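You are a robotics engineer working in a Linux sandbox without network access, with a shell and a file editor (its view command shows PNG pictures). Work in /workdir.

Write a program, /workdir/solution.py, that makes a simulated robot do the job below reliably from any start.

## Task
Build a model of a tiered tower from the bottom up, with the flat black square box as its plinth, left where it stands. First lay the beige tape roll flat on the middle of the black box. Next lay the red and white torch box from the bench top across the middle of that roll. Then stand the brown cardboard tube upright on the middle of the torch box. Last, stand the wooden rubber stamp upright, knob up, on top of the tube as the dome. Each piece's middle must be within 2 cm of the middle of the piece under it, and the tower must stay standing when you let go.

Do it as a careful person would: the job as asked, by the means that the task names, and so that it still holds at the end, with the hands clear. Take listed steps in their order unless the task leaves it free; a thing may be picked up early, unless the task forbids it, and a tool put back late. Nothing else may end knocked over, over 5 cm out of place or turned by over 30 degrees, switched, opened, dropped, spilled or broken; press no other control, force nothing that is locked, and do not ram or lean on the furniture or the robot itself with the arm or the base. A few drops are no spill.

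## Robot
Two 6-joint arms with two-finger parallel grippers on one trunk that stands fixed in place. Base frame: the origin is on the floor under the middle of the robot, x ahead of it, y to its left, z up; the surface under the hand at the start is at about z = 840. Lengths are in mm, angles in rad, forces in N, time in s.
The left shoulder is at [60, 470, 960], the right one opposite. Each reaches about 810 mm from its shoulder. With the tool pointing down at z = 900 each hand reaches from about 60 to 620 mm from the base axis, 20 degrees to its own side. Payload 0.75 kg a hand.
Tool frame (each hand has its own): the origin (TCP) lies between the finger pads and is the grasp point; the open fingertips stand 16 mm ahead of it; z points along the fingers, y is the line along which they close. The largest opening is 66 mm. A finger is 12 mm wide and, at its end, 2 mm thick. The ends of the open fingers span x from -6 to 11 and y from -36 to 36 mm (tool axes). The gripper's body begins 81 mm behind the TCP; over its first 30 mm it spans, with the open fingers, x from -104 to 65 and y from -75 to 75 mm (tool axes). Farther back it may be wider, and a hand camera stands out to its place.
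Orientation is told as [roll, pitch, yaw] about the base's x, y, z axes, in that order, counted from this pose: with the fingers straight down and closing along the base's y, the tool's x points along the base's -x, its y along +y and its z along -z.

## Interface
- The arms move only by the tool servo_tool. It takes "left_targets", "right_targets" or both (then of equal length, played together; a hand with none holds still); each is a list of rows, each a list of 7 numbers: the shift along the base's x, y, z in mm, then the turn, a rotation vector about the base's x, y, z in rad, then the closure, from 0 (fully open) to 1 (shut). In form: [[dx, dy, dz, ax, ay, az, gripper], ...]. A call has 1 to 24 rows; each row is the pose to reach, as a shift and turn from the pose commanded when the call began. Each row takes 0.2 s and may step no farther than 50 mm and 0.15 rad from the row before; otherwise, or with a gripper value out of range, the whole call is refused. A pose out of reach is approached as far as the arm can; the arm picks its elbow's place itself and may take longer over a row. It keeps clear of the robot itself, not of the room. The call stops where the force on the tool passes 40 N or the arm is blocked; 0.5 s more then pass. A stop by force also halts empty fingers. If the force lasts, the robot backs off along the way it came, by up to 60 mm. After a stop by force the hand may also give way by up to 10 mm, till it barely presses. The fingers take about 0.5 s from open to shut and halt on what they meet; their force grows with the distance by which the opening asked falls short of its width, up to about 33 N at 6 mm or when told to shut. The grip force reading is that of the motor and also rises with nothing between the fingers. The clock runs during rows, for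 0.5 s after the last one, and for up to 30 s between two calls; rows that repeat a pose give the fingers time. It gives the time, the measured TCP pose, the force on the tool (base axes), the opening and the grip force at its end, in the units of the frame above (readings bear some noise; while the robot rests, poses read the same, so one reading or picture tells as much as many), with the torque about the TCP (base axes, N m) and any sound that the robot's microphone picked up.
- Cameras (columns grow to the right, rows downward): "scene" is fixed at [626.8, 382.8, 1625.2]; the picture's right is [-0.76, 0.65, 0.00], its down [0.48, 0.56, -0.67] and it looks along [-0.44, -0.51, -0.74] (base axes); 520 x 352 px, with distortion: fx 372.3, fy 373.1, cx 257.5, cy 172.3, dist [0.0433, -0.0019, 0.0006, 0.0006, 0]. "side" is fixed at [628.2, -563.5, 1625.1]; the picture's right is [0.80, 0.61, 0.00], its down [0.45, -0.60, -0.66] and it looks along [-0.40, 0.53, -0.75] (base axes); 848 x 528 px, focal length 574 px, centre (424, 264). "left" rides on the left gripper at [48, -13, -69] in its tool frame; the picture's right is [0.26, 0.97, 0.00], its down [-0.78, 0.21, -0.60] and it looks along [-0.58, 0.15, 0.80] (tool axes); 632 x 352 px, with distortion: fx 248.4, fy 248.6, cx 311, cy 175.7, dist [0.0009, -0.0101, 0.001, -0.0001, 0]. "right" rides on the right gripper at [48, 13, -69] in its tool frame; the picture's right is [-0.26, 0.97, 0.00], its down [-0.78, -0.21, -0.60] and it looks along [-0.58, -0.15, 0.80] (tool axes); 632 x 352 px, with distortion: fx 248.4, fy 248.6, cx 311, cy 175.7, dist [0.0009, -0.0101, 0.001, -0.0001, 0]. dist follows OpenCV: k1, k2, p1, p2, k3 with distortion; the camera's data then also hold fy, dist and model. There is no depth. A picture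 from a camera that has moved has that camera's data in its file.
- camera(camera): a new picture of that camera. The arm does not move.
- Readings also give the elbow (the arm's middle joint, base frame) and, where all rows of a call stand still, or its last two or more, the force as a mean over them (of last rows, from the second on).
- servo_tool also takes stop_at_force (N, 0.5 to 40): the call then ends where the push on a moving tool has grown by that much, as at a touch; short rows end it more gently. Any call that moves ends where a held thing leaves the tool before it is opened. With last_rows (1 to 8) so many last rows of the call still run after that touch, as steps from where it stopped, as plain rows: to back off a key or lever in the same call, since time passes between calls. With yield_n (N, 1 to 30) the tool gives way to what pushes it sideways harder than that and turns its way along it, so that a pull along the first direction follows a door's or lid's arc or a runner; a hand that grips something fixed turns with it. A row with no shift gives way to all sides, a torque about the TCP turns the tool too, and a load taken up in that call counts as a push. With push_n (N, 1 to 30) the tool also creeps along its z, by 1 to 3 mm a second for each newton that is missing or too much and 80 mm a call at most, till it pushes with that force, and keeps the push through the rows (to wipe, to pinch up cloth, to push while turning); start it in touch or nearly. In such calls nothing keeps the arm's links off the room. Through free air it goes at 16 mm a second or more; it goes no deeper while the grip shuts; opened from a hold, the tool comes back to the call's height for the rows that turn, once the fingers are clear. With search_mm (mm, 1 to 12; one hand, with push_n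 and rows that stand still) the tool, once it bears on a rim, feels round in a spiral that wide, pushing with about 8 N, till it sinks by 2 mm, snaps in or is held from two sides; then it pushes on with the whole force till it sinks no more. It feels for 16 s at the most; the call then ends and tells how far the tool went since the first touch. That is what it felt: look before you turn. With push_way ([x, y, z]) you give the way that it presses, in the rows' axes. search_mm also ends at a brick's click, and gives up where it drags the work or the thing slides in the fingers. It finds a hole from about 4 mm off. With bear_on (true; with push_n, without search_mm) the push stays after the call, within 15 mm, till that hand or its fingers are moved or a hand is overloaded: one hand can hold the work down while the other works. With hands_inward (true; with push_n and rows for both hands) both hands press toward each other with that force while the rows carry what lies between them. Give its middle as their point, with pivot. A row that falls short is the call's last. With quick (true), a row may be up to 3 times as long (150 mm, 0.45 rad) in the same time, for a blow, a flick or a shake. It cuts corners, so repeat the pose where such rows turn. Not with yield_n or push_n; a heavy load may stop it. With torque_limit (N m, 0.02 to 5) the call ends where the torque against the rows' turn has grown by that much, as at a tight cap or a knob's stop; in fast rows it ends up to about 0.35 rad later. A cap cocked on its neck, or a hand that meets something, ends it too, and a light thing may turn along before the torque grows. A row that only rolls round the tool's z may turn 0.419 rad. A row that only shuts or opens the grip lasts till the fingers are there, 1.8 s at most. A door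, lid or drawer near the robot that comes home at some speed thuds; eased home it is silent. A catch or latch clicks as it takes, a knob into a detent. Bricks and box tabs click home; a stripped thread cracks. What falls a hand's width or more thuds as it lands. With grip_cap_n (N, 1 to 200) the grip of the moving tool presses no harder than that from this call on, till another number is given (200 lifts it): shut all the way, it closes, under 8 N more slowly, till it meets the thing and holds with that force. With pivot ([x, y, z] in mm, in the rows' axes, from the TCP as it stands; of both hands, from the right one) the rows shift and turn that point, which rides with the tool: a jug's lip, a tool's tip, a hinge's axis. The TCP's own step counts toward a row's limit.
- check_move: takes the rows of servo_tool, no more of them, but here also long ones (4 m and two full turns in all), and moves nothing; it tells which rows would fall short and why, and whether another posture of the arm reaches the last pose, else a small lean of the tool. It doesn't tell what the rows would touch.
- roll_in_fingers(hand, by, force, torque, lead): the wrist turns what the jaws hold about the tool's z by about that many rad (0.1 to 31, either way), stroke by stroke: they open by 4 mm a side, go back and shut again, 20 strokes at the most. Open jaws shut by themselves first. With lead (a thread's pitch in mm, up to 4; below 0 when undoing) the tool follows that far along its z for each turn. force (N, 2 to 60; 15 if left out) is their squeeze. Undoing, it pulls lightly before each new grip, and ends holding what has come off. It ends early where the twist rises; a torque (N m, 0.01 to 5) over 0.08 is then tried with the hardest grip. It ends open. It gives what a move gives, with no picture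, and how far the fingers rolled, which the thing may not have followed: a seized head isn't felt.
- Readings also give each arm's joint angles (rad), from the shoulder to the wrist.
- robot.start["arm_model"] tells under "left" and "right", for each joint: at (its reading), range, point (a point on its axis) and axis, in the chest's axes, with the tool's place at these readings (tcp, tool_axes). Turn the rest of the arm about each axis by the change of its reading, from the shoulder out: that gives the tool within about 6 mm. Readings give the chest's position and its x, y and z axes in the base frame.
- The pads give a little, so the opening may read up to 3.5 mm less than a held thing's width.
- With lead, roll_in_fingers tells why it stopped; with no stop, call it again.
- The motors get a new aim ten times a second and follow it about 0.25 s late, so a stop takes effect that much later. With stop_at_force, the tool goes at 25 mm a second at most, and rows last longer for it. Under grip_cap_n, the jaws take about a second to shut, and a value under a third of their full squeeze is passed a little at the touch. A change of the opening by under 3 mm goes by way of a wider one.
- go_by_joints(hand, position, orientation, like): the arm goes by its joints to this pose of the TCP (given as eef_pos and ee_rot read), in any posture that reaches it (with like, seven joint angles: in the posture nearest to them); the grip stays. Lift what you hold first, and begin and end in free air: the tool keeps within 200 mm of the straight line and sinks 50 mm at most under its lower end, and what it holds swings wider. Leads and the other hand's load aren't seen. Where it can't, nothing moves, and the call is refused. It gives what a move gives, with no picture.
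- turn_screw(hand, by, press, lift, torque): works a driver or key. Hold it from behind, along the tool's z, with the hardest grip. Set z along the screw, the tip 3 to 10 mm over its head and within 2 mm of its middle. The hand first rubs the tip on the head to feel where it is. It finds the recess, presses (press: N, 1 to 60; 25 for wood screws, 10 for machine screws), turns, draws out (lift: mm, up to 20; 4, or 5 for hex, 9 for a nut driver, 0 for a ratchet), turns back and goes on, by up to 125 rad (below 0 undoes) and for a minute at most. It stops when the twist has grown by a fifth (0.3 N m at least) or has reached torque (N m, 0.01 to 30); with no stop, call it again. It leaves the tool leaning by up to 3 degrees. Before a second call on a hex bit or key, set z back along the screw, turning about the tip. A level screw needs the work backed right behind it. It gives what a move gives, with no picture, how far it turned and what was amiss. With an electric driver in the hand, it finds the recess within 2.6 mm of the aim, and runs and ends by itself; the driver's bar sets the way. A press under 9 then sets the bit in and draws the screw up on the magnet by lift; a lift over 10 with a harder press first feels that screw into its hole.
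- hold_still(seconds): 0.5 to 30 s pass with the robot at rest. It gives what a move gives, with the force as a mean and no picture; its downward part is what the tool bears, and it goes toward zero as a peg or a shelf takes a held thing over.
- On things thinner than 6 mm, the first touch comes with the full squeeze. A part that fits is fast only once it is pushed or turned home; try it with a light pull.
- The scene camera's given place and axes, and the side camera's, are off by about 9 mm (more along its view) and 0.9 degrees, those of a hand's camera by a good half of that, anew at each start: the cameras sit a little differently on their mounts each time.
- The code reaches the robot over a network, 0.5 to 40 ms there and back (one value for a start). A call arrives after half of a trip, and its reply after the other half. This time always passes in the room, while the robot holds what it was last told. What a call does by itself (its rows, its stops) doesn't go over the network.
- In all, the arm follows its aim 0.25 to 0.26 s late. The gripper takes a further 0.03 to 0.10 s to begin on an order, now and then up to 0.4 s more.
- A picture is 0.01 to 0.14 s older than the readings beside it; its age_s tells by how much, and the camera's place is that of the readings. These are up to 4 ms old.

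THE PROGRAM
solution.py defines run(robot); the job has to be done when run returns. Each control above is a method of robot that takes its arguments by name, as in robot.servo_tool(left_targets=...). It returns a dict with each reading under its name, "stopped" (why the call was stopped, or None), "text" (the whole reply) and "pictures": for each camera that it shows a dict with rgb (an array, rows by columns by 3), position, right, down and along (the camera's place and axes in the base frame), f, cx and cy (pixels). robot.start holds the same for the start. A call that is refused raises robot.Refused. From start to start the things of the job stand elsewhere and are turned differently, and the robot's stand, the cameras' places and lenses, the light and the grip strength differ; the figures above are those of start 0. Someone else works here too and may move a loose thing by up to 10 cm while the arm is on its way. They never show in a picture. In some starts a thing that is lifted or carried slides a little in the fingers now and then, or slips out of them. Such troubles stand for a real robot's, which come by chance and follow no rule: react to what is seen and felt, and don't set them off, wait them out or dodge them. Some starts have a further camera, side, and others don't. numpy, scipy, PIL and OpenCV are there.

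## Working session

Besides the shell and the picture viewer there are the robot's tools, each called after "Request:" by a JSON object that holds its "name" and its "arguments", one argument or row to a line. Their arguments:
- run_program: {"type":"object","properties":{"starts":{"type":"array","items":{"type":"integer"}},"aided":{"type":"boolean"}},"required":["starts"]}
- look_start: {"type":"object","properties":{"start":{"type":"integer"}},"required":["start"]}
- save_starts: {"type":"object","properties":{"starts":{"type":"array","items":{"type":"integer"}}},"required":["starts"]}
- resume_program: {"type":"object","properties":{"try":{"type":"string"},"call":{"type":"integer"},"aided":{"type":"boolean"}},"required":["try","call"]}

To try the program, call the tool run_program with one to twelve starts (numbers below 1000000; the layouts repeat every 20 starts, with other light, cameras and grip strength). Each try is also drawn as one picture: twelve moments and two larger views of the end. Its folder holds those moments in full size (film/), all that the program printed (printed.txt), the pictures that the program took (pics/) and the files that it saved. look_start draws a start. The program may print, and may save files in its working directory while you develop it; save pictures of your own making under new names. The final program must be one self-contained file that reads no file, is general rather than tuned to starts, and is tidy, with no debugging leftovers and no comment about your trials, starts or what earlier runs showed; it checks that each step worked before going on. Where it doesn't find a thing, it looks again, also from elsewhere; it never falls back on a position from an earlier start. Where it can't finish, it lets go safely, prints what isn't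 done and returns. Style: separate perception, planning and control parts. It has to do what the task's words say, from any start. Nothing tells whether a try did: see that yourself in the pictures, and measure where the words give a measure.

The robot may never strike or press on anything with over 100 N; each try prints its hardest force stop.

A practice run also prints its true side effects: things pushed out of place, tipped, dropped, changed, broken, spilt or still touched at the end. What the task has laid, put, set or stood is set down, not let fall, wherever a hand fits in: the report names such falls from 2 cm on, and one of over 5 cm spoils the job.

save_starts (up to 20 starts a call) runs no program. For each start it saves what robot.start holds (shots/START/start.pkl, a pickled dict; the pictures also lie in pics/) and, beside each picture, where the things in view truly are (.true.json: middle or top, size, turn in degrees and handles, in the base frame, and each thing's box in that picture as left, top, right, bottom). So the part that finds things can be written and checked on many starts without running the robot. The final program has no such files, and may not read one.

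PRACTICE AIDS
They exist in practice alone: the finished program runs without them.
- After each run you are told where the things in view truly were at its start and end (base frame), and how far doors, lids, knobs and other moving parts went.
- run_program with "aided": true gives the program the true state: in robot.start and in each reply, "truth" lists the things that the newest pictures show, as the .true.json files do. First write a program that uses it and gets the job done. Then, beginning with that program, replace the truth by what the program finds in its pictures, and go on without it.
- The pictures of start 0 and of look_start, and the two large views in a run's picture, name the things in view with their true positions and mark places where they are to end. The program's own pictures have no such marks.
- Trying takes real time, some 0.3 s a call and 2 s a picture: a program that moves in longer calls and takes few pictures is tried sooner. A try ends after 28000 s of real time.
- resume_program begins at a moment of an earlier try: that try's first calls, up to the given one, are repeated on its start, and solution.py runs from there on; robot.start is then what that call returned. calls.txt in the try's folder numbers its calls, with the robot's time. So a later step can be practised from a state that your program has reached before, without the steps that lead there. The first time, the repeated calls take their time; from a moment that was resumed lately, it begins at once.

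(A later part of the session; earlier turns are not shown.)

```bash
cd /workdir && grep -n "" runs/014_start326/log.txt | sed -n '128,175p' | cut -c1-190
```

```text
128:[ 271.9 #142] 053_right ok:rubb  
129:[ 273.5 #143]   move right by [ 19.2   0.  -12.3] err [-0.3 -0.6 -0.4] 0.2deg dq [-31.  73. -53. -74. -12.  55.] eq [ -0.   1.   4. -14.   4.  14.] F [-11.6, -5.2, 4.6] op 55.4
130:[ 274.5 #145] 054_right ok: MISSED:rubb 
131:[ 274.5 #145] FIND rubber stamp ['right'] set()  
132:[ 274.5 #145] !! Taking stock: the rubber stamp is not seen where it should be.
133:[ 274.5 #145] == make_safe 
134:[ 277.7 #146]   fingers left [66.] -> 66.1 0.0
135:[ 280.3 #147]   move right by [-65.8  -1.3  45.4] err [ 3.6 -0.   7.7] 1.0deg dq [ 123. -262.  161.  302.   67. -243.] eq [ -6.  -9. -10.  -2.  -1.  -6.] F [13.0, 7.9, -5.8] op 55.4
136:[ 284.6 #148]   move right by [-3.8 -2.3 91.9] err [-0.5  1.  -1.3] 0.4deg dq [   6. -182. -171.  576.  100. -669.] eq [ 4.  4. -2.  6.  5.  1.] F [3.0, -0.8, -9.2] op 55.4
137:[ 285.6 #149]   fingers right [66.] -> 65.9 0.1
138:[ 285.6 #149] == inspect rubber stamp
139:[ 290.0 #150]   move right by [-68.5 -21.  -49.7] err [-0.2 -0.4 -3.2] 0.7deg dq [ -197.    82.  -206.  1003.   522. -1234.] eq [-4.  7.  2.  6.  1.  1.] F [-11.8, -6.1, -5.7] op 65.9
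140:[ 291.1 #153] 055_right ok:blac,rubb  
141:[ 291.1 #153] 056_scene ok:blac,tape,torc,card,rubb  
142:[ 291.1 #153] PLAN rubber stamp right tilt 55 head 0 -> 51 flip False [ 0.5  0.2  2.2 -1.9  0.5  2.2] [ 0.9  0.3  1.1 -0.   0.8 -0. ] cpu 2.7
143:[ 291.1 #153] == take rubber stamp
144:[ 297.2 #154]   move left by [  2.1  -3.  -13.7] err [ 1.6 -1.7 -3.6] 0.8deg dq [-1. 16. 20.  2. -5.  6.] eq [ 3. 12. -5. -9.  5.  9.] F [0.2, 0.1, 6.0] op 66.1
145:[ 298.2 #156] 057_left ok:blac,tape,torc,card,rubb  
146:[ 300.1 #157]   move right by [-1.3 -0.   3.2] err [ 0.3 -0.7  3.9] 0.7deg dq [  5. -12.   3.  -6.  -0.  -2.] eq [ -2.  -8.  -4.  -0.   3. -11.] F [9.8, 4.2, -3.4] op 65.9
147:[ 301.1 #159] 058_right ok:blac,rubb  
148:[ 308.0 #160]   move right by [ 69.2  21.8 -54.1] err [-1.  -0.6 -5.6] 0.6deg dq [  192.   114.   393. -1557.  -635.  1901.] eq [  3.  12.   5. -10.   6.  14.] F [2.1, 0.6, 6.6] op 65.9
149:[ 308.9 #161]   fingers right [56] -> 56.2 0.0
150:[ 310.0 #163] 059_right ok:rubb  
151:[ 312.0 #164]   move right by [26.2  1.  -9.7] err [-0.7 -0.5 -1.5] 0.5deg dq [ -55.   84.  -59. -112.  -39.   83.] eq [ -2.   0.   2.   7.  -6. -10.] F [-12.5, -5.8, 3.1] op 56.2
152:[ 313.0 #166] 060_right ok:rubb  
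153:[ 314.8 #167]   move right by [ 23.2   0.9 -14.6] err [-1.3  0.9 -0.9] 0.3deg dq [ -38.   91.  -57. -110.  -15.   95.] eq [  3.   0.   6. -20.   2.  24.] F [-11.4, -4.8, 3.1] op 56.2
154:[ 315.9 #169] 061_right ok:rubb  
155:[ 317.5 #170]   move right by [ 19.3  -0.6 -11.8] err [0.3 0.5 0.5] 0.2deg dq [-33.  70. -56. -57. -18.  35.] eq [ 1.  1. -1. -2.  3.  6.] F [-11.6, -4.4, 4.7] op 56.2
156:[ 318.5 #172] 062_right ok: MISSED:rubb 
157:[ 318.5 #172] FIND rubber stamp ['right'] set()  
158:[ 318.5 #172] !! Taking stock: the rubber stamp is not seen where it should be.
159:[ 318.5 #172] == make_safe 
160:[ 321.7 #173]   fingers left [66.] -> 66.1 0.1
161:[ 324.3 #174]   move right by [-65.7  -1.3  45.7] err [ 3.4 -0.2  8. ] 0.6deg dq [ 122. -261.  160.  300.   69. -242.] eq [ -6. -12. -14.  19.  -2. -30.] F [12.8, 6.3, -4.4] op 56.2
162:[ 328.5 #175]   move right by [-3.6 -2.3 91. ] err [-0.7  0.3 -1.6] 0.2deg dq [   6. -177. -167.  547.  106. -636.] eq [  4.   1.   7. -17.  -1.  20.] F [2.4, -0.2, -9.4] op 56.2
163:[ 329.3 #176]   fingers right [66.] -> 65.9 0.1
164:[ 329.3 #176] == inspect rubber stamp
165:[ 333.6 #177]   move right by [-69.  -21.2 -48.6] err [-0.1 -0.9 -3.2] 1.2deg dq [ -196.    80.  -210.  1013.   529. -1255.] eq [-5. 14. -6.  6. 13. -4.] F [-12.7, -5.9, -5.7] op 65.9
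166:[ 334.6 #180] 063_right ok:blac,rubb  
167:[ 334.6 #180] 064_scene ok:blac,tape,torc,card,rubb  
168:[ 334.6 #180] PLAN rubber stamp right tilt 55 head -15 -> 51 flip False [ 0.6  0.3  2.1 -1.5  0.7  2.1] [ 0.9  0.3  1.1 -0.   0.8 -0. ] cpu 2.6
169:[ 334.6 #180] == take rubber stamp
170:[ 340.1 #181]   move left by [-2.5  2.7  8.7] err [-2.1  1.6  4.6] 0.7deg dq [ -3. -19.  -2.  10.  -3.  -8.] eq [  2. -10.  -2.   1.   1.  -6.] F [4.0, -7.3, 2.4] op 66.1
171:[ 341.1 #183] 065_left ok:blac,tape,torc,card,rubb  
172:[ 343.4 #184]   move right by [-1.6  0.5  2. ] err [0.8 0.5 5.3] 0.9deg dq [  7. -17.  14.  -7. -16.   6.] eq [ 3. -9. -6. -5.  2.  7.] F [11.9, 5.2, 0.0] op 65.9
173:[ 344.4 #186] 066_right ok:blac,rubb  
174:[ 351.1 #187]   move right by [ 70.7  37.1 -54.4] err [-0.4 -1.1 -5.8] 1.0deg dq [  319.   239.   232. -1289.  -334.  1876.] eq [  2.  16.   4. -11.   8.  10.] F [2.2, 1.0, 6.3] op 65.9
175:[ 352.5 #188]   fingers right [56] -> 55.9 0.1
```

```bash
cd /workdir && head -75 runs/014_start331/log.txt | cut -c1-170
```

```text
[   0.0 #0] 001_scene ok:  
[   0.0 #0] FIND black box ['scene'] {'scene'} [340.1 151.1 840. ] lean 0
[   0.0 #0] FIND tape roll ['scene'] {'scene'} [353.1 374.6 840. ] lean 0
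[   0.0 #0] FIND torch box ['scene'] {'scene'} [ 293.3 -145.3  840. ] lean 0
[   0.0 #0] FIND cardboard tube ['scene'] {'scene'} [482.8 397.6 840. ] lean 0
[   0.0 #0] FIND rubber stamp ['scene'] set()  
[   0.0 #0] 002_left ok:blac,tape,card  
[   0.0 #0] FIND rubber stamp ['left'] set()  
[   0.0 #0] 003_right ok:  
[   0.0 #0] FIND rubber stamp ['right'] set()  
[   0.0 #0] == search rubber stamp
[  16.8 #1]   move left by [-53.2 -68.7  76.3] err [0.4 1.2 1.6] 0.2deg dq [ 276. -194.  -49.  -20.    5. -174.] eq [-7.  1. -7.  5.  5. -7.] F [1.6, 0.8, -9.7] op 66.1
[  19.0 #2]   move right by [ 30.1 130.1  21.8] err [ 3.3 -0.4 -6.4] 1.3deg dq [ 450.   47.  -96.   -2. -208.    1.] eq [-4. 15.  5. -3.  0.  5.] F [-10.1, -4.8, -9.9] op
[  20.0 #6] 004_scene ok:blac,tape,torc,card  
[  20.0 #6] 005_left ok:blac,tape,card  
[  20.0 #6] 006_right ok:blac  
[  20.0 #6] FIND rubber stamp ['scene', 'left', 'right'] set()  
[  52.3 #7]   move right by [ -68.3  -73.8 -120.8] err [-2.7  0.5  8. ] 1.9deg dq [-210. -111.  496.   38.   -7.  142.] eq [  5. -31.  -5.   1.   2.   1.] F [11.6, 3.6, 5
[  53.3 #10] 007_right ok:torc  
[  53.3 #10] 008_scene ok:blac,tape,torc,card  
[  53.3 #10] FIND rubber stamp ['right', 'scene'] set()  
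[  86.0 #11]   move right by [  6.8 216.7  -7.8] err [-0.3  0.  -9.7] 1.9deg dq [ 661.  464. -440.   -5.    7.  -64.] eq [ 2. 22.  8. -1.  2.  2.] F [-9.5, -12.0, -7.5] o
[  87.0 #14] 009_right ok:blac,torc  
[  87.0 #14] 010_scene ok:blac,tape,torc,card  
[  87.0 #14] FIND rubber stamp ['right', 'scene'] {'right'} [467.7 -43.6 840. ] lean 0
[  87.0 #14] PLAN tape roll left tilt 20 head -12 -> -36 flip False [ 0.1 -0.1  2.4  0.   0.5 -0.1] [ 0.8  0.1  1.9 -0.1  0.8  0.2] cpu 46.1
[  87.0 #14] == take tape roll
[ 119.8 #15]   move right by [-66.3 145.4 -27.4] err [ 0.3 -0.6  4. ] 0.7deg dq [ 363.  -72.  245.  -95. -827.   46.] eq [ -2. -10.   1.   4.  -2.   0.] F [5.3, 15.2, 3.3
[ 120.9 #17] 011_right ok:blac,tape,torc,card,rubb  
[ 126.7 #18]   move left by [-101.6   50.9 -196.7] err [-0.3 -1.2  4.5] 1.0deg dq [  22. -406.  935.  -32. -433.  184.] eq [ 13. -15.  -6.  -6.   3.  14.] F [10.7, -3.7, 
[ 127.8 #20] 012_left ok:blac,tape,card  
[ 130.7 #21]   move left by [120.5  32.8 -47. ] err [-4.1 -0.3 -8.7] 2.2deg dq [-367.  363.  -44.  104. -468. -364.] eq [ 3. 22.  6. -1. 10. -0.] F [-12.0, -0.1, -1.5] op
[ 131.7 #22]   fingers left [46] -> 46.3 0.1
[ 132.7 #24] 013_left ok:card MISSED:tape 
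[ 132.7 #24] FIND tape roll ['left'] set()  
[ 132.7 #24] !! Taking stock: the tape roll is not seen where it should be.
[ 132.7 #24] == make_safe 
[ 138.9 #26]   move left by [-23.8   7.3  75.9] err [1.1 1.3 4.4] 1.8deg dq [ -19. -172. -135.   -6.  308.    1.] eq [ -6. -19.   4.   1. -16.  -5.] F [2.2, -1.4, -10.1] 
[ 140.7 #27]   move left by [-0.9 -1.1 26.8] err [ 2.  -0.5 -5.8] 1.4deg dq [   6.   10. -102.   -4.  123.   12.] eq [ 5. 24. -2. -6.  2.  4.] F [-10.9, 0.2, -8.2] op 46.
[ 142.4 #28]   fingers left [66.] -> 65.8 0.0
[ 142.4 #28]   fingers right [66.] -> 65.9 0.0
[ 142.4 #28] == inspect tape roll
[ 144.7 #29]   move left by [-97.2 -37.4 -49.1] err [0.5 0.1 8.6] 1.8deg dq [ 359. -222.  281.  -79.   50.  340.] eq [  8. -26. -13.  -9.   8.  10.] F [10.0, -4.4, 3.6] o
[ 145.8 #32] 014_left ok:blac,card MISSED:tape 
[ 145.8 #32] 015_scene ok:blac,tape,torc,card MISSED:rubb 
[ 145.8 #32] FIND rubber stamp ['left', 'scene'] set()  
[ 154.1 #33]   move left by [105.3 -57.9 176.2] err [ 3.2 -1.9 -9.3] 2.0deg dq [ -14.  460. -906.   39.  408. -177.] eq [-3. 23.  6.  5.  4. -3.] F [-10.6, 5.2, -13.6] op
[ 157.9 #34]   move right by [ 125.1 -285.4  156.9] err [-1.4  0.9  2.5] 1.0deg dq [-811. -276. -308.   69.  829. -156.] eq [  4. -10.   3.   2.  -8.  -4.] F [1.2, 2.2, -
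[ 161.8 #35]   move left by [-116.5   46.  -180.5] err [-3.6  1.3 10. ] 1.8deg dq [ 207. -632. 1044. -146. -582.  361.] eq [ 31. -41. -12. -21.  29.  31.] F [6.9, -4.9, 7
[ 162.9 #38] 016_left ok:blac,tape,card  
[ 162.9 #38] 017_scene ok:blac,tape,torc,card,rubb  
[ 162.9 #38] PLAN tape roll left tilt 25 head 1 -> -48 flip False [ 0.3  0.   2.3 -0.3  0.5  0.6] [ 0.7  0.1  2.   0.1  0.6 -0.2] cpu 44.7
[ 162.9 #38] == take tape roll
[ 196.3 #39]   move right by [-120.9  289.  -169.6] err [ 2.2 -0.7 -7.1] 1.5deg dq [ 811.  314.  301.  -79. -823.  166.] eq [-5. 18. -5. -1. 11.  6.] F [0.3, 1.5, 8.2] op
[ 197.3 #41] 018_right ok:blac,tape,torc,card,rubb  
[ 201.7 #42]   move left by [ 78.2 -19.7  -5.3] err [-1.5  0.8 -8.1] 1.7deg dq [-249.  504. -294.  145.   21. -275.] eq [ 6. 20. 10. -8. -2.  4.] F [-9.5, 3.8, -6.7] op 6
[ 202.8 #44] 019_left ok:blac,tape,card  
[ 205.5 #45]   move left by [101.8  19.5 -36.3] err [ 0.2 -0.4 -1.4] 0.2deg dq [-117.  205.    9. -198. -462.  367.] eq [ 2.  2.  4. -4. -8.  2.] F [0.4, -1.5, 8.2] op 65
[ 206.5 #46]   fingers left [46] -> 46.2 0.0
[ 207.5 #48] 020_left ok:blac,tape,card  
[ 209.7 #49]   move left by [ 12.9   0.3 -25. ] err [-0.3 -0.2  0.7] 0.2deg dq [-19.  87.   5. -12. -91.   7.] eq [ 0. -2. -1.  3.  3. -7.] F [0.8, -1.2, 8.4] op 46.2
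[ 210.7 #51] 021_left ok:tape,card  
[ 212.7 #52]   move left by [ 12.    0.  -25.6] err [1.3 0.6 0.2] 0.3deg dq [-15.  89.   2. -23. -93.  20.] eq [-2.  2. -2. -4. -3.  4.] F [-3.9, 0.9, 4.9] op 46.2
[ 213.8 #54] 022_left ok:tape,card  
[ 215.5 #55]   move left by [  7.6  -0.8 -20.2] err [-0.9  0.2 -0.4] 0.3deg dq [ -9.  71.  -4. -14. -63.  12.] eq [  3.  -1.   4. -13.  -1.  13.] F [-9.2, 1.5, 4.1] op 46
[ 216.5 #57] 023_left ok:tape,card  
[ 219.1 #58]   fingers left [20 13  0] -> 15.2 22.2
[ 220.8 #59]   move left by [ 0.1  0.2 34.7] err [-1.3  0.2  0.4] 0.2deg dq [ -0. -79. -49.  61. 123. -70.] eq [-0. -3.  1.  5.  5. -4.] F [0.9, 0.5, -13.8] op 15.1
[ 221.9 #61] 024_left ok:tape   lean 1.6 inhand[ 18.1 -44.2  29.5]
[ 221.9 #61] == stand tape roll
[ 227.7 #62]   move left by [-67.8  16.   69.4] err [2.  0.  4.7] 0.9deg dq [  21. -346.   79.   52.  265.  -55.] eq [-4. -8. -6.  4. -3. -9.] F [14.3, -3.2, -1.3] op 15.
[ 230.3 #63]   move left by [  16.2 -216.4  -15.6] err [ -1.1   1.2 -11.4] 1.8deg dq [ 471.  406. -358.   50.  -43. -185.] eq [ 0. 24.  3. -2.  4.  9.] F [-10.5, 10.2, -2
[ 231.3 #66] 025_right ok:blac,tape,torc,rubb   lean 1.1 inhand[ 17.3 -44.1  29.1]
[ 231.3 #66] 026_left ok:blac,tape   lean 1.0 inhand[ 17.3 -43.7  29.3]
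[ 236.2 #67]   move left by [  0.4   0.6 -21.1] err [ 1.  -1.   3.3] 0.5deg dq [ -8.  23.  52.   7. -89.  -1.] eq [ -1.  -4.  -6.   4.   2. -10.] F [0.7, -2.2, 6.7] op 15
```

View /workdir/runs/014_start326/ov_054_right.jpg

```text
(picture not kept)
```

View /workdir/runs/014_start326/ov_053_right.jpg

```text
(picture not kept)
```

```bash
cd /workdir && cat src/60_job.py
```

```text
# ======================================================================================
# Skills
# ======================================================================================

class Skills:
    """Looking, taking and setting down. Each step is checked; one that fails raises Trouble."""
    MOVED = 15              # mm that a piece may be from where its grip was planned
    LINED_UP = 5.0          # mm that a held piece may be beside its place
    MOST_STOPS = 2          # while one piece is being set down
    PRESS = 1.5             # mm that a piece is lowered beyond its support
    # The stages of an approach: mm short of the grip, and the leeway along the tool's axes
    STAGES = ((50, (8, 3, 15)), (22, (8, 3, 15)), (0, (3.5, 3, 4.5)))
    # How far a piece may shift and turn: in the fingers, along the tool's axes, and when let go
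    WHEN_LIFTED = (2.5, 2.5, 2.5, 0.03, 0.03, 0.04)
    WHEN_CARRIED = (3, 0.7, 4, 0.02, 0.05, 0.02)
    WHEN_LOWERED = (1, 0.3, 1.5, 0.008, 0.02, 0.008)
    WHEN_LET_GO = (3, 3, 1, 0.01, 0.01, 0.05)

    def __init__(self, control, perception, planner, fixed_cameras):
        self.control, self.perception, self.planner = control, perception, planner
        self.fixed_cameras = fixed_cameras
        self.taken_from = {}        # the pose of each held piece before it was lifted
        self.site_watched = False   # the free hand stands where it sees the site

    @property
    def belief(self):
        return self.perception.belief

    # ---- moving

    def travel(self, hand, tool):
        """Goes to a pose by a clear route, for which the other hand makes way if need be."""
        route, other = self.planner.route(hand, tool), other_hand(hand)
        if route is None and not self.belief.load(other):
            self.site_watched = False
            self._go(other, self.planner.route(other, self.planner.rest(other)))
            route = self.planner.route(hand, tool)
        self._go(hand, route)

    def _go(self, hand, route):
        if route is None:
            raise Trouble(f"there is no clear way for the {hand} hand")
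        for posture in route:
            self.control.move(hand, [posture], Control.BRISK)

    def glide(self, hand, tool):
        far = norm(tool[:3, 3] - self.belief.tool(hand)[:3, 3]) > 15
        self.control.move(hand, self.planner.line(hand, tool),
                          Control.CAREFUL if far else Control.GENTLE)

    def park(self, *hands):
        for hand in hands:
            if norm(self.belief.tool(hand)[:3, 3] - self.planner.rest(hand)[:3, 3]) > 30:
                self.travel(hand, self.planner.rest(hand))

    def make_safe(self):
        """After any trouble: gets both hands empty, open and out from among the pieces."""
        self.control.pause()
        for hand in HANDS:
            piece = self.belief.load(hand)
            if piece and self._holds(hand):
                self._put_back(piece)
            elif piece:
                self.perception.lose(piece)
            for tool in self.planner.way_out(hand):
                self.glide(hand, tool)
            self.control.fingers(hand, FULL_OPENING)

    # ---- looking

    def look(self, *cameras):
        """Gives the pieces that are confirmed to be where they are then believed to be."""
        self.control.pause()
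        return self.perception.absorb([self.control.picture(camera) for camera in cameras])

    def inspect(self, piece):
        """Looks at a piece from near by, from two places if need be; else it counts as lost."""
        for distance, elevation in ((270, 0.75), (330, 0.35)):
            target = self.belief.middle(piece)
            for hand, tool in self.planner.viewpoints(target, distance, elevation)[:1]:
                self.travel(hand, tool)
                if piece in self.look(hand, *self.fixed_cameras):
                    return
            self.park(*HANDS)
        self.perception.lose(piece, refuted=True)
        raise Trouble(f"the {piece.name} is not where it was")

    def search(self, piece):
        """Looks from ever more places till the piece is found."""
        self.park(*HANDS)
        self.look(*self.fixed_cameras, *HANDS)
        for target in self.planner.search_targets(self.perception.last_places.get(piece)):
            if piece in self.belief.known:
                return
            for hand, tool in self.planner.viewpoints(target, 330, 0.9)[:1]:
                self.park(other_hand(hand))
                self.travel(hand, tool)
                self.look(hand, *self.fixed_cameras)
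        if piece not in self.belief.known:
            raise Impasse(f"the {piece.name} cannot be found")

    def _post_watcher(self, hand, tools, site):
        """Has the other hand look at the site from where it is out of the way of these poses."""
        watcher = other_hand(hand)
        self.travel(watcher, self.planner.lookout(hand, tools, site.place(self.belief)))
        self.site_watched = True
        self.look(watcher)
        if site.support in self.perception.suspect:
            raise Trouble(f"the {site.support.name} is not seen where it should be")

    # ---- taking

    def take(self, plan, site):
        """Posts the other hand to watch the site, then grips and lifts the piece."""
        hand, piece = plan.hand, plan.piece
        planned_at = self.belief.middle(piece)

        def look_for_grip():
            self.look(hand)
            if piece in self.perception.suspect:
                raise Trouble(f"the {piece.name} is not seen where it should be")
            if norm(self.belief.middle(piece) - planned_at) > self.MOVED:
                raise Trouble(f"the {piece.name} has moved")
            return self.belief.pose(piece) @ plan.grip

        if plan.upside_down:
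            self.belief.put(piece, piece.upside_down(self.belief.pose(piece)), self.WHEN_LET_GO)
        self._post_watcher(hand, [plan.pick, plan.release], site)
        _, viewpoint = self.planner.viewpoint(hand, planned_at, 270, 0.75, Planner.LOW)
        if viewpoint is not None:
            self.travel(hand, viewpoint)
            self.look(hand)
        self.travel(hand, backed(self.belief.pose(piece) @ plan.grip, Planner.APPROACH))
        self.control.fingers(hand, piece.hold.opening)
        self.perception.suspect.add(piece)
        grip = look_for_grip()
        for back, leeway in self.STAGES:
            for _ in range(3):
                self.glide(hand, backed(grip, back))
                grip = look_for_grip()
                error = apply(inv(backed(grip, back)), self.belief.tool(hand)[:3, 3])
                misfit = (abs(error) / leeway).max()
                if misfit < 1:
                    break
            if misfit > 2:
                raise Trouble(f"the fingers could not be lined up with the {piece.name}")
        self._grip(hand, piece)
        self.glide(hand, shifted(self.belief.tool(hand), UP * 35))
        self._watch(piece, self.WHEN_LIFTED, hand)
        slide = apply(inv(self.belief.values[piece]), PAD) - apply(plan.grip, PAD)
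        if norm(slide) > piece.hold.slide:
            raise Trouble(f"the {piece.name} has slid in the fingers")

    def _grip(self, hand, piece):
        width = piece.hold.width
        self.control.fingers(hand, width + 5, width - 2, 0, grip_cap_n=piece.hold.force)
        if not -8 < self.control.reading(hand).opening - width < 5:
            self.control.fingers(hand, piece.hold.opening)
            self.perception.suspect.add(piece)
            raise Trouble(f"the fingers did not close on the {piece.name}")
        self.taken_from[piece] = self.belief.pose(piece)
        self.belief.hand_over(piece, hand)

    def _holds(self, hand):
        return self.control.reading(hand).opening > 0.4 * self.belief.load(hand).hold.width

    def _watch(self, piece, spread, *cameras):
        """Looks how a held piece now lies in the fingers. Gives the confirmed pieces."""
        self.belief.doubt(piece, spread)
        confirmed = self.look(*cameras)
        if not self._holds(self.belief.holder[piece]):
            raise Trouble(f"the {piece.name} has slipped out")
        return confirmed

    # ---- setting down

    def stand(self, piece, site):
        """Lowers a held piece upright on to the site, steered by both hands' cameras."""
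        hand, pushes, stops = self.belief.holder[piece], 0, 0
        for step in range(14):
            place, tool = site.place(self.belief), self.belief.tool(hand)
            pose = self.belief.pose(piece)
            aside, gap = pose[:2, 3] - place[:2], pose[2, 3] - place[2]
            amiss = norm(aside) > self.LINED_UP + 2 * (gap < 3) or lean_of(pose) > 0.05
            if not amiss and gap <= 1 + 1.5 * pushes:
                self._let_go(piece, levelled(pose, np.r_[pose[:2, 3], place[2]]))
                return
            try:
                if step == 0 or norm(aside) > 25:
                    self._bring(piece, site)
                elif amiss and gap < 3:
                    pushes = 0
                    self.glide(hand, shifted(tool, UP * 12))
                elif amiss or gap > 20:
                    height = np.clip(gap - 4, 8, 14)
                    self.glide(hand, self.planner.upright(piece, place + UP * height))
                else:
                    pushes += 1
                    self.glide(hand, shifted(tool, np.r_[-aside * (gap > 5), -gap - self.PRESS]))
            except Stopped:
                stops += 1
                if stops > self.MOST_STOPS or not self._holds(hand):
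                    raise
            confirmed = self._watch(piece, self.WHEN_LOWERED, other_hand(hand), hand)
            if piece not in confirmed or site.support in self.perception.suspect:
                raise Trouble(f"the {piece.name} cannot be seen over its place")
        raise Trouble(f"the {piece.name} could not be lined up")

    def _bring(self, piece, site):
        """Carries a held piece to a little above the site."""
        hand = self.belief.holder[piece]
        release = self.planner.release(piece, site.place(self.belief))
        self.belief.doubt(piece, self.WHEN_CARRIED)
        self.travel(hand, shifted(release, UP * Planner.HOVER))
        if not self.site_watched:
            self._post_watcher(hand, [release], site)

    def _put_back(self, piece):
        """Returns a held piece to where it was taken from."""
        def tool_at(height):
            return shifted(self.taken_from[piece] @ inv(self.belief.values[piece]), UP * height)

        hand = self.belief.holder[piece]
        if norm(tool_at(0)[:2, 3] - self.belief.tool(hand)[:2, 3]) > 20:
            self.travel(hand, tool_at(Planner.HOVER))
        self._watch(piece, self.WHEN_CARRIED, hand)
        with contextlib.suppress(Trouble):      # a stop on the way down means that it has landed
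            if self.belief.tool(hand)[2, 3] > tool_at(20)[2, 3]:
                self.glide(hand, tool_at(12))
                self._watch(piece, self.WHEN_LOWERED, hand)
            self.glide(hand, tool_at(-self.PRESS))
        self._let_go(piece, self.belief.pose(piece))

    def _let_go(self, piece, pose):
        hand = self.belief.holder[piece]
        width = self.control.reading(hand).opening
        self.belief.put(piece, pose, self.WHEN_LET_GO)
        self.perception.suspect.add(piece)
        self.control.fingers(hand, width - 1, width + 4, width + 10, piece.hold.opening)
        self.glide(hand, backed(self.belief.tool(hand), Planner.APPROACH))
        self.control.fingers(hand, FULL_OPENING)
        self.look(other_hand(hand), hand)


# ======================================================================================
# The job
# ======================================================================================

class Job:
    """Takes stock, moves the next piece, and goes on until the tower is seen to stand."""
    MOST_STEPS = 26
    # mm that a piece may be off the middle of the one under it: the topmost, and a lower one
    CENTRED, CENTRED_ENOUGH = 12, 17

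    def __init__(self, robot):
        start = robot.start
        chest = frame_of_axes(start["chest axes"], start["chest position"])
        arms = {hand: Kinematics(start["arm_model"][hand], chest) for hand in HANDS}
        readings = {hand: Reading.of(start, hand, arms[hand]) for hand in HANDS}
        pictures = {camera: Picture(camera, data) for camera, data in start["pictures"].items()}
        self.fixed_cameras = sorted(set(pictures) - set(HANDS))
        self.perception = Perception(arms, readings, pictures)
        self.planner = Planner(self.perception)
        self.skills = Skills(Control(robot, self.perception), self.perception, self.planner,
                             self.fixed_cameras)
        self.perception.survey([pictures[camera] for camera in [*self.fixed_cameras, *HANDS]])

    @property
    def belief(self):
        return self.perception.belief

    def run(self):
        troubled = False
        for _ in range(self.MOST_STEPS):
            try:
                if troubled:
                    self.skills.make_safe()
                troubled = False
                if self.step():
                    print("Done: the tower stands.")
                    return
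            except Trouble as trouble:
                print(f"Taking stock: {trouble}.")
                troubled = True
            except Impasse as impasse:
                print(f"Cannot go on: {impasse}.")
                break
        self.give_up()

    def step(self):
        """Does the next thing that is needed. True once the tower is seen to stand."""
        self.take_stock()
        piece = self.first_amiss()
        if piece is None:
            return self.stands_alone()
        site = Site(TOWER[TOWER.index(piece) - 1])
        hindrance = self.planner.in_the_way(piece, site)
        if hindrance:
            self.set_aside(hindrance)
        elif not self.carry(piece, site):
            self.set_aside(piece, *self.planner.neighbours(piece))
        return False

    def take_stock(self):
        """Searches for the pieces that are lost, and looks closely at those in doubt."""
        for piece in TOWER:
            if piece not in self.belief.known:
                self.skills.search(piece)
        for piece in reversed(TOWER):
            if piece in self.perception.suspect:
                self.skills.inspect(piece)

    def first_amiss(self):
        """The lowest piece that is not yet in its place, or None."""
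        for support, piece, upper in zip(TOWER, TOWER[1:], [*TOWER[2:], None]):
            bears = self.belief.stands_on(upper, piece, self.CENTRED_ENOUGH)
            within = self.CENTRED_ENOUGH if bears else self.CENTRED
            if not self.belief.stands_on(piece, support, within):
                return piece
        return None

    def carry(self, piece, site):
        """Moves the piece to the site; False if there is no grip for that."""
        plan = self.planner.transfer(piece, site.place(self.belief))
        if plan is None:
            return False
        try:
            self.skills.take(plan, site)
            self.skills.stand(piece, site)
        except Trouble:
            self.planner.failures.append(plan)
            raise
        return True

    def set_aside(self, *pieces):
        """Stands the first of these pieces that can be taken on a free spot of the bench."""
        if not any(self.carry(piece, Site(spot=spot))
                   for piece in pieces for spot in self.planner.free_spots(piece)[:6]):
            raise Impasse(f"there is no way to take the {pieces[0].name}")

    def stands_alone(self):
        """Takes the hands away, the nearer one first, and looks whether the tower still stands."""
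        top = self.belief.middle(STAMP)
        for hand in sorted(HANDS, key=lambda hand: norm(self.belief.tool(hand)[:3, 3] - top)):
            self.skills.park(hand)
            self.skills.look(*self.fixed_cameras, *HANDS)
        return not self.perception.suspect and self.first_amiss() is None

    def give_up(self):
        """Sets down what is held, takes the hands away and tells what is not done."""
        for clear_away in (self.skills.make_safe, lambda: self.skills.park(*HANDS)):
            with contextlib.suppress(Trouble):
                clear_away()
        for support, piece in itertools.pairwise(TOWER):
            if not self.belief.stands_on(piece, support, self.CENTRED_ENOUGH):
                print(f"Not done: the {piece.name} is not on the middle of the {support.name}.")


def run(robot):
    Job(robot).run()
```

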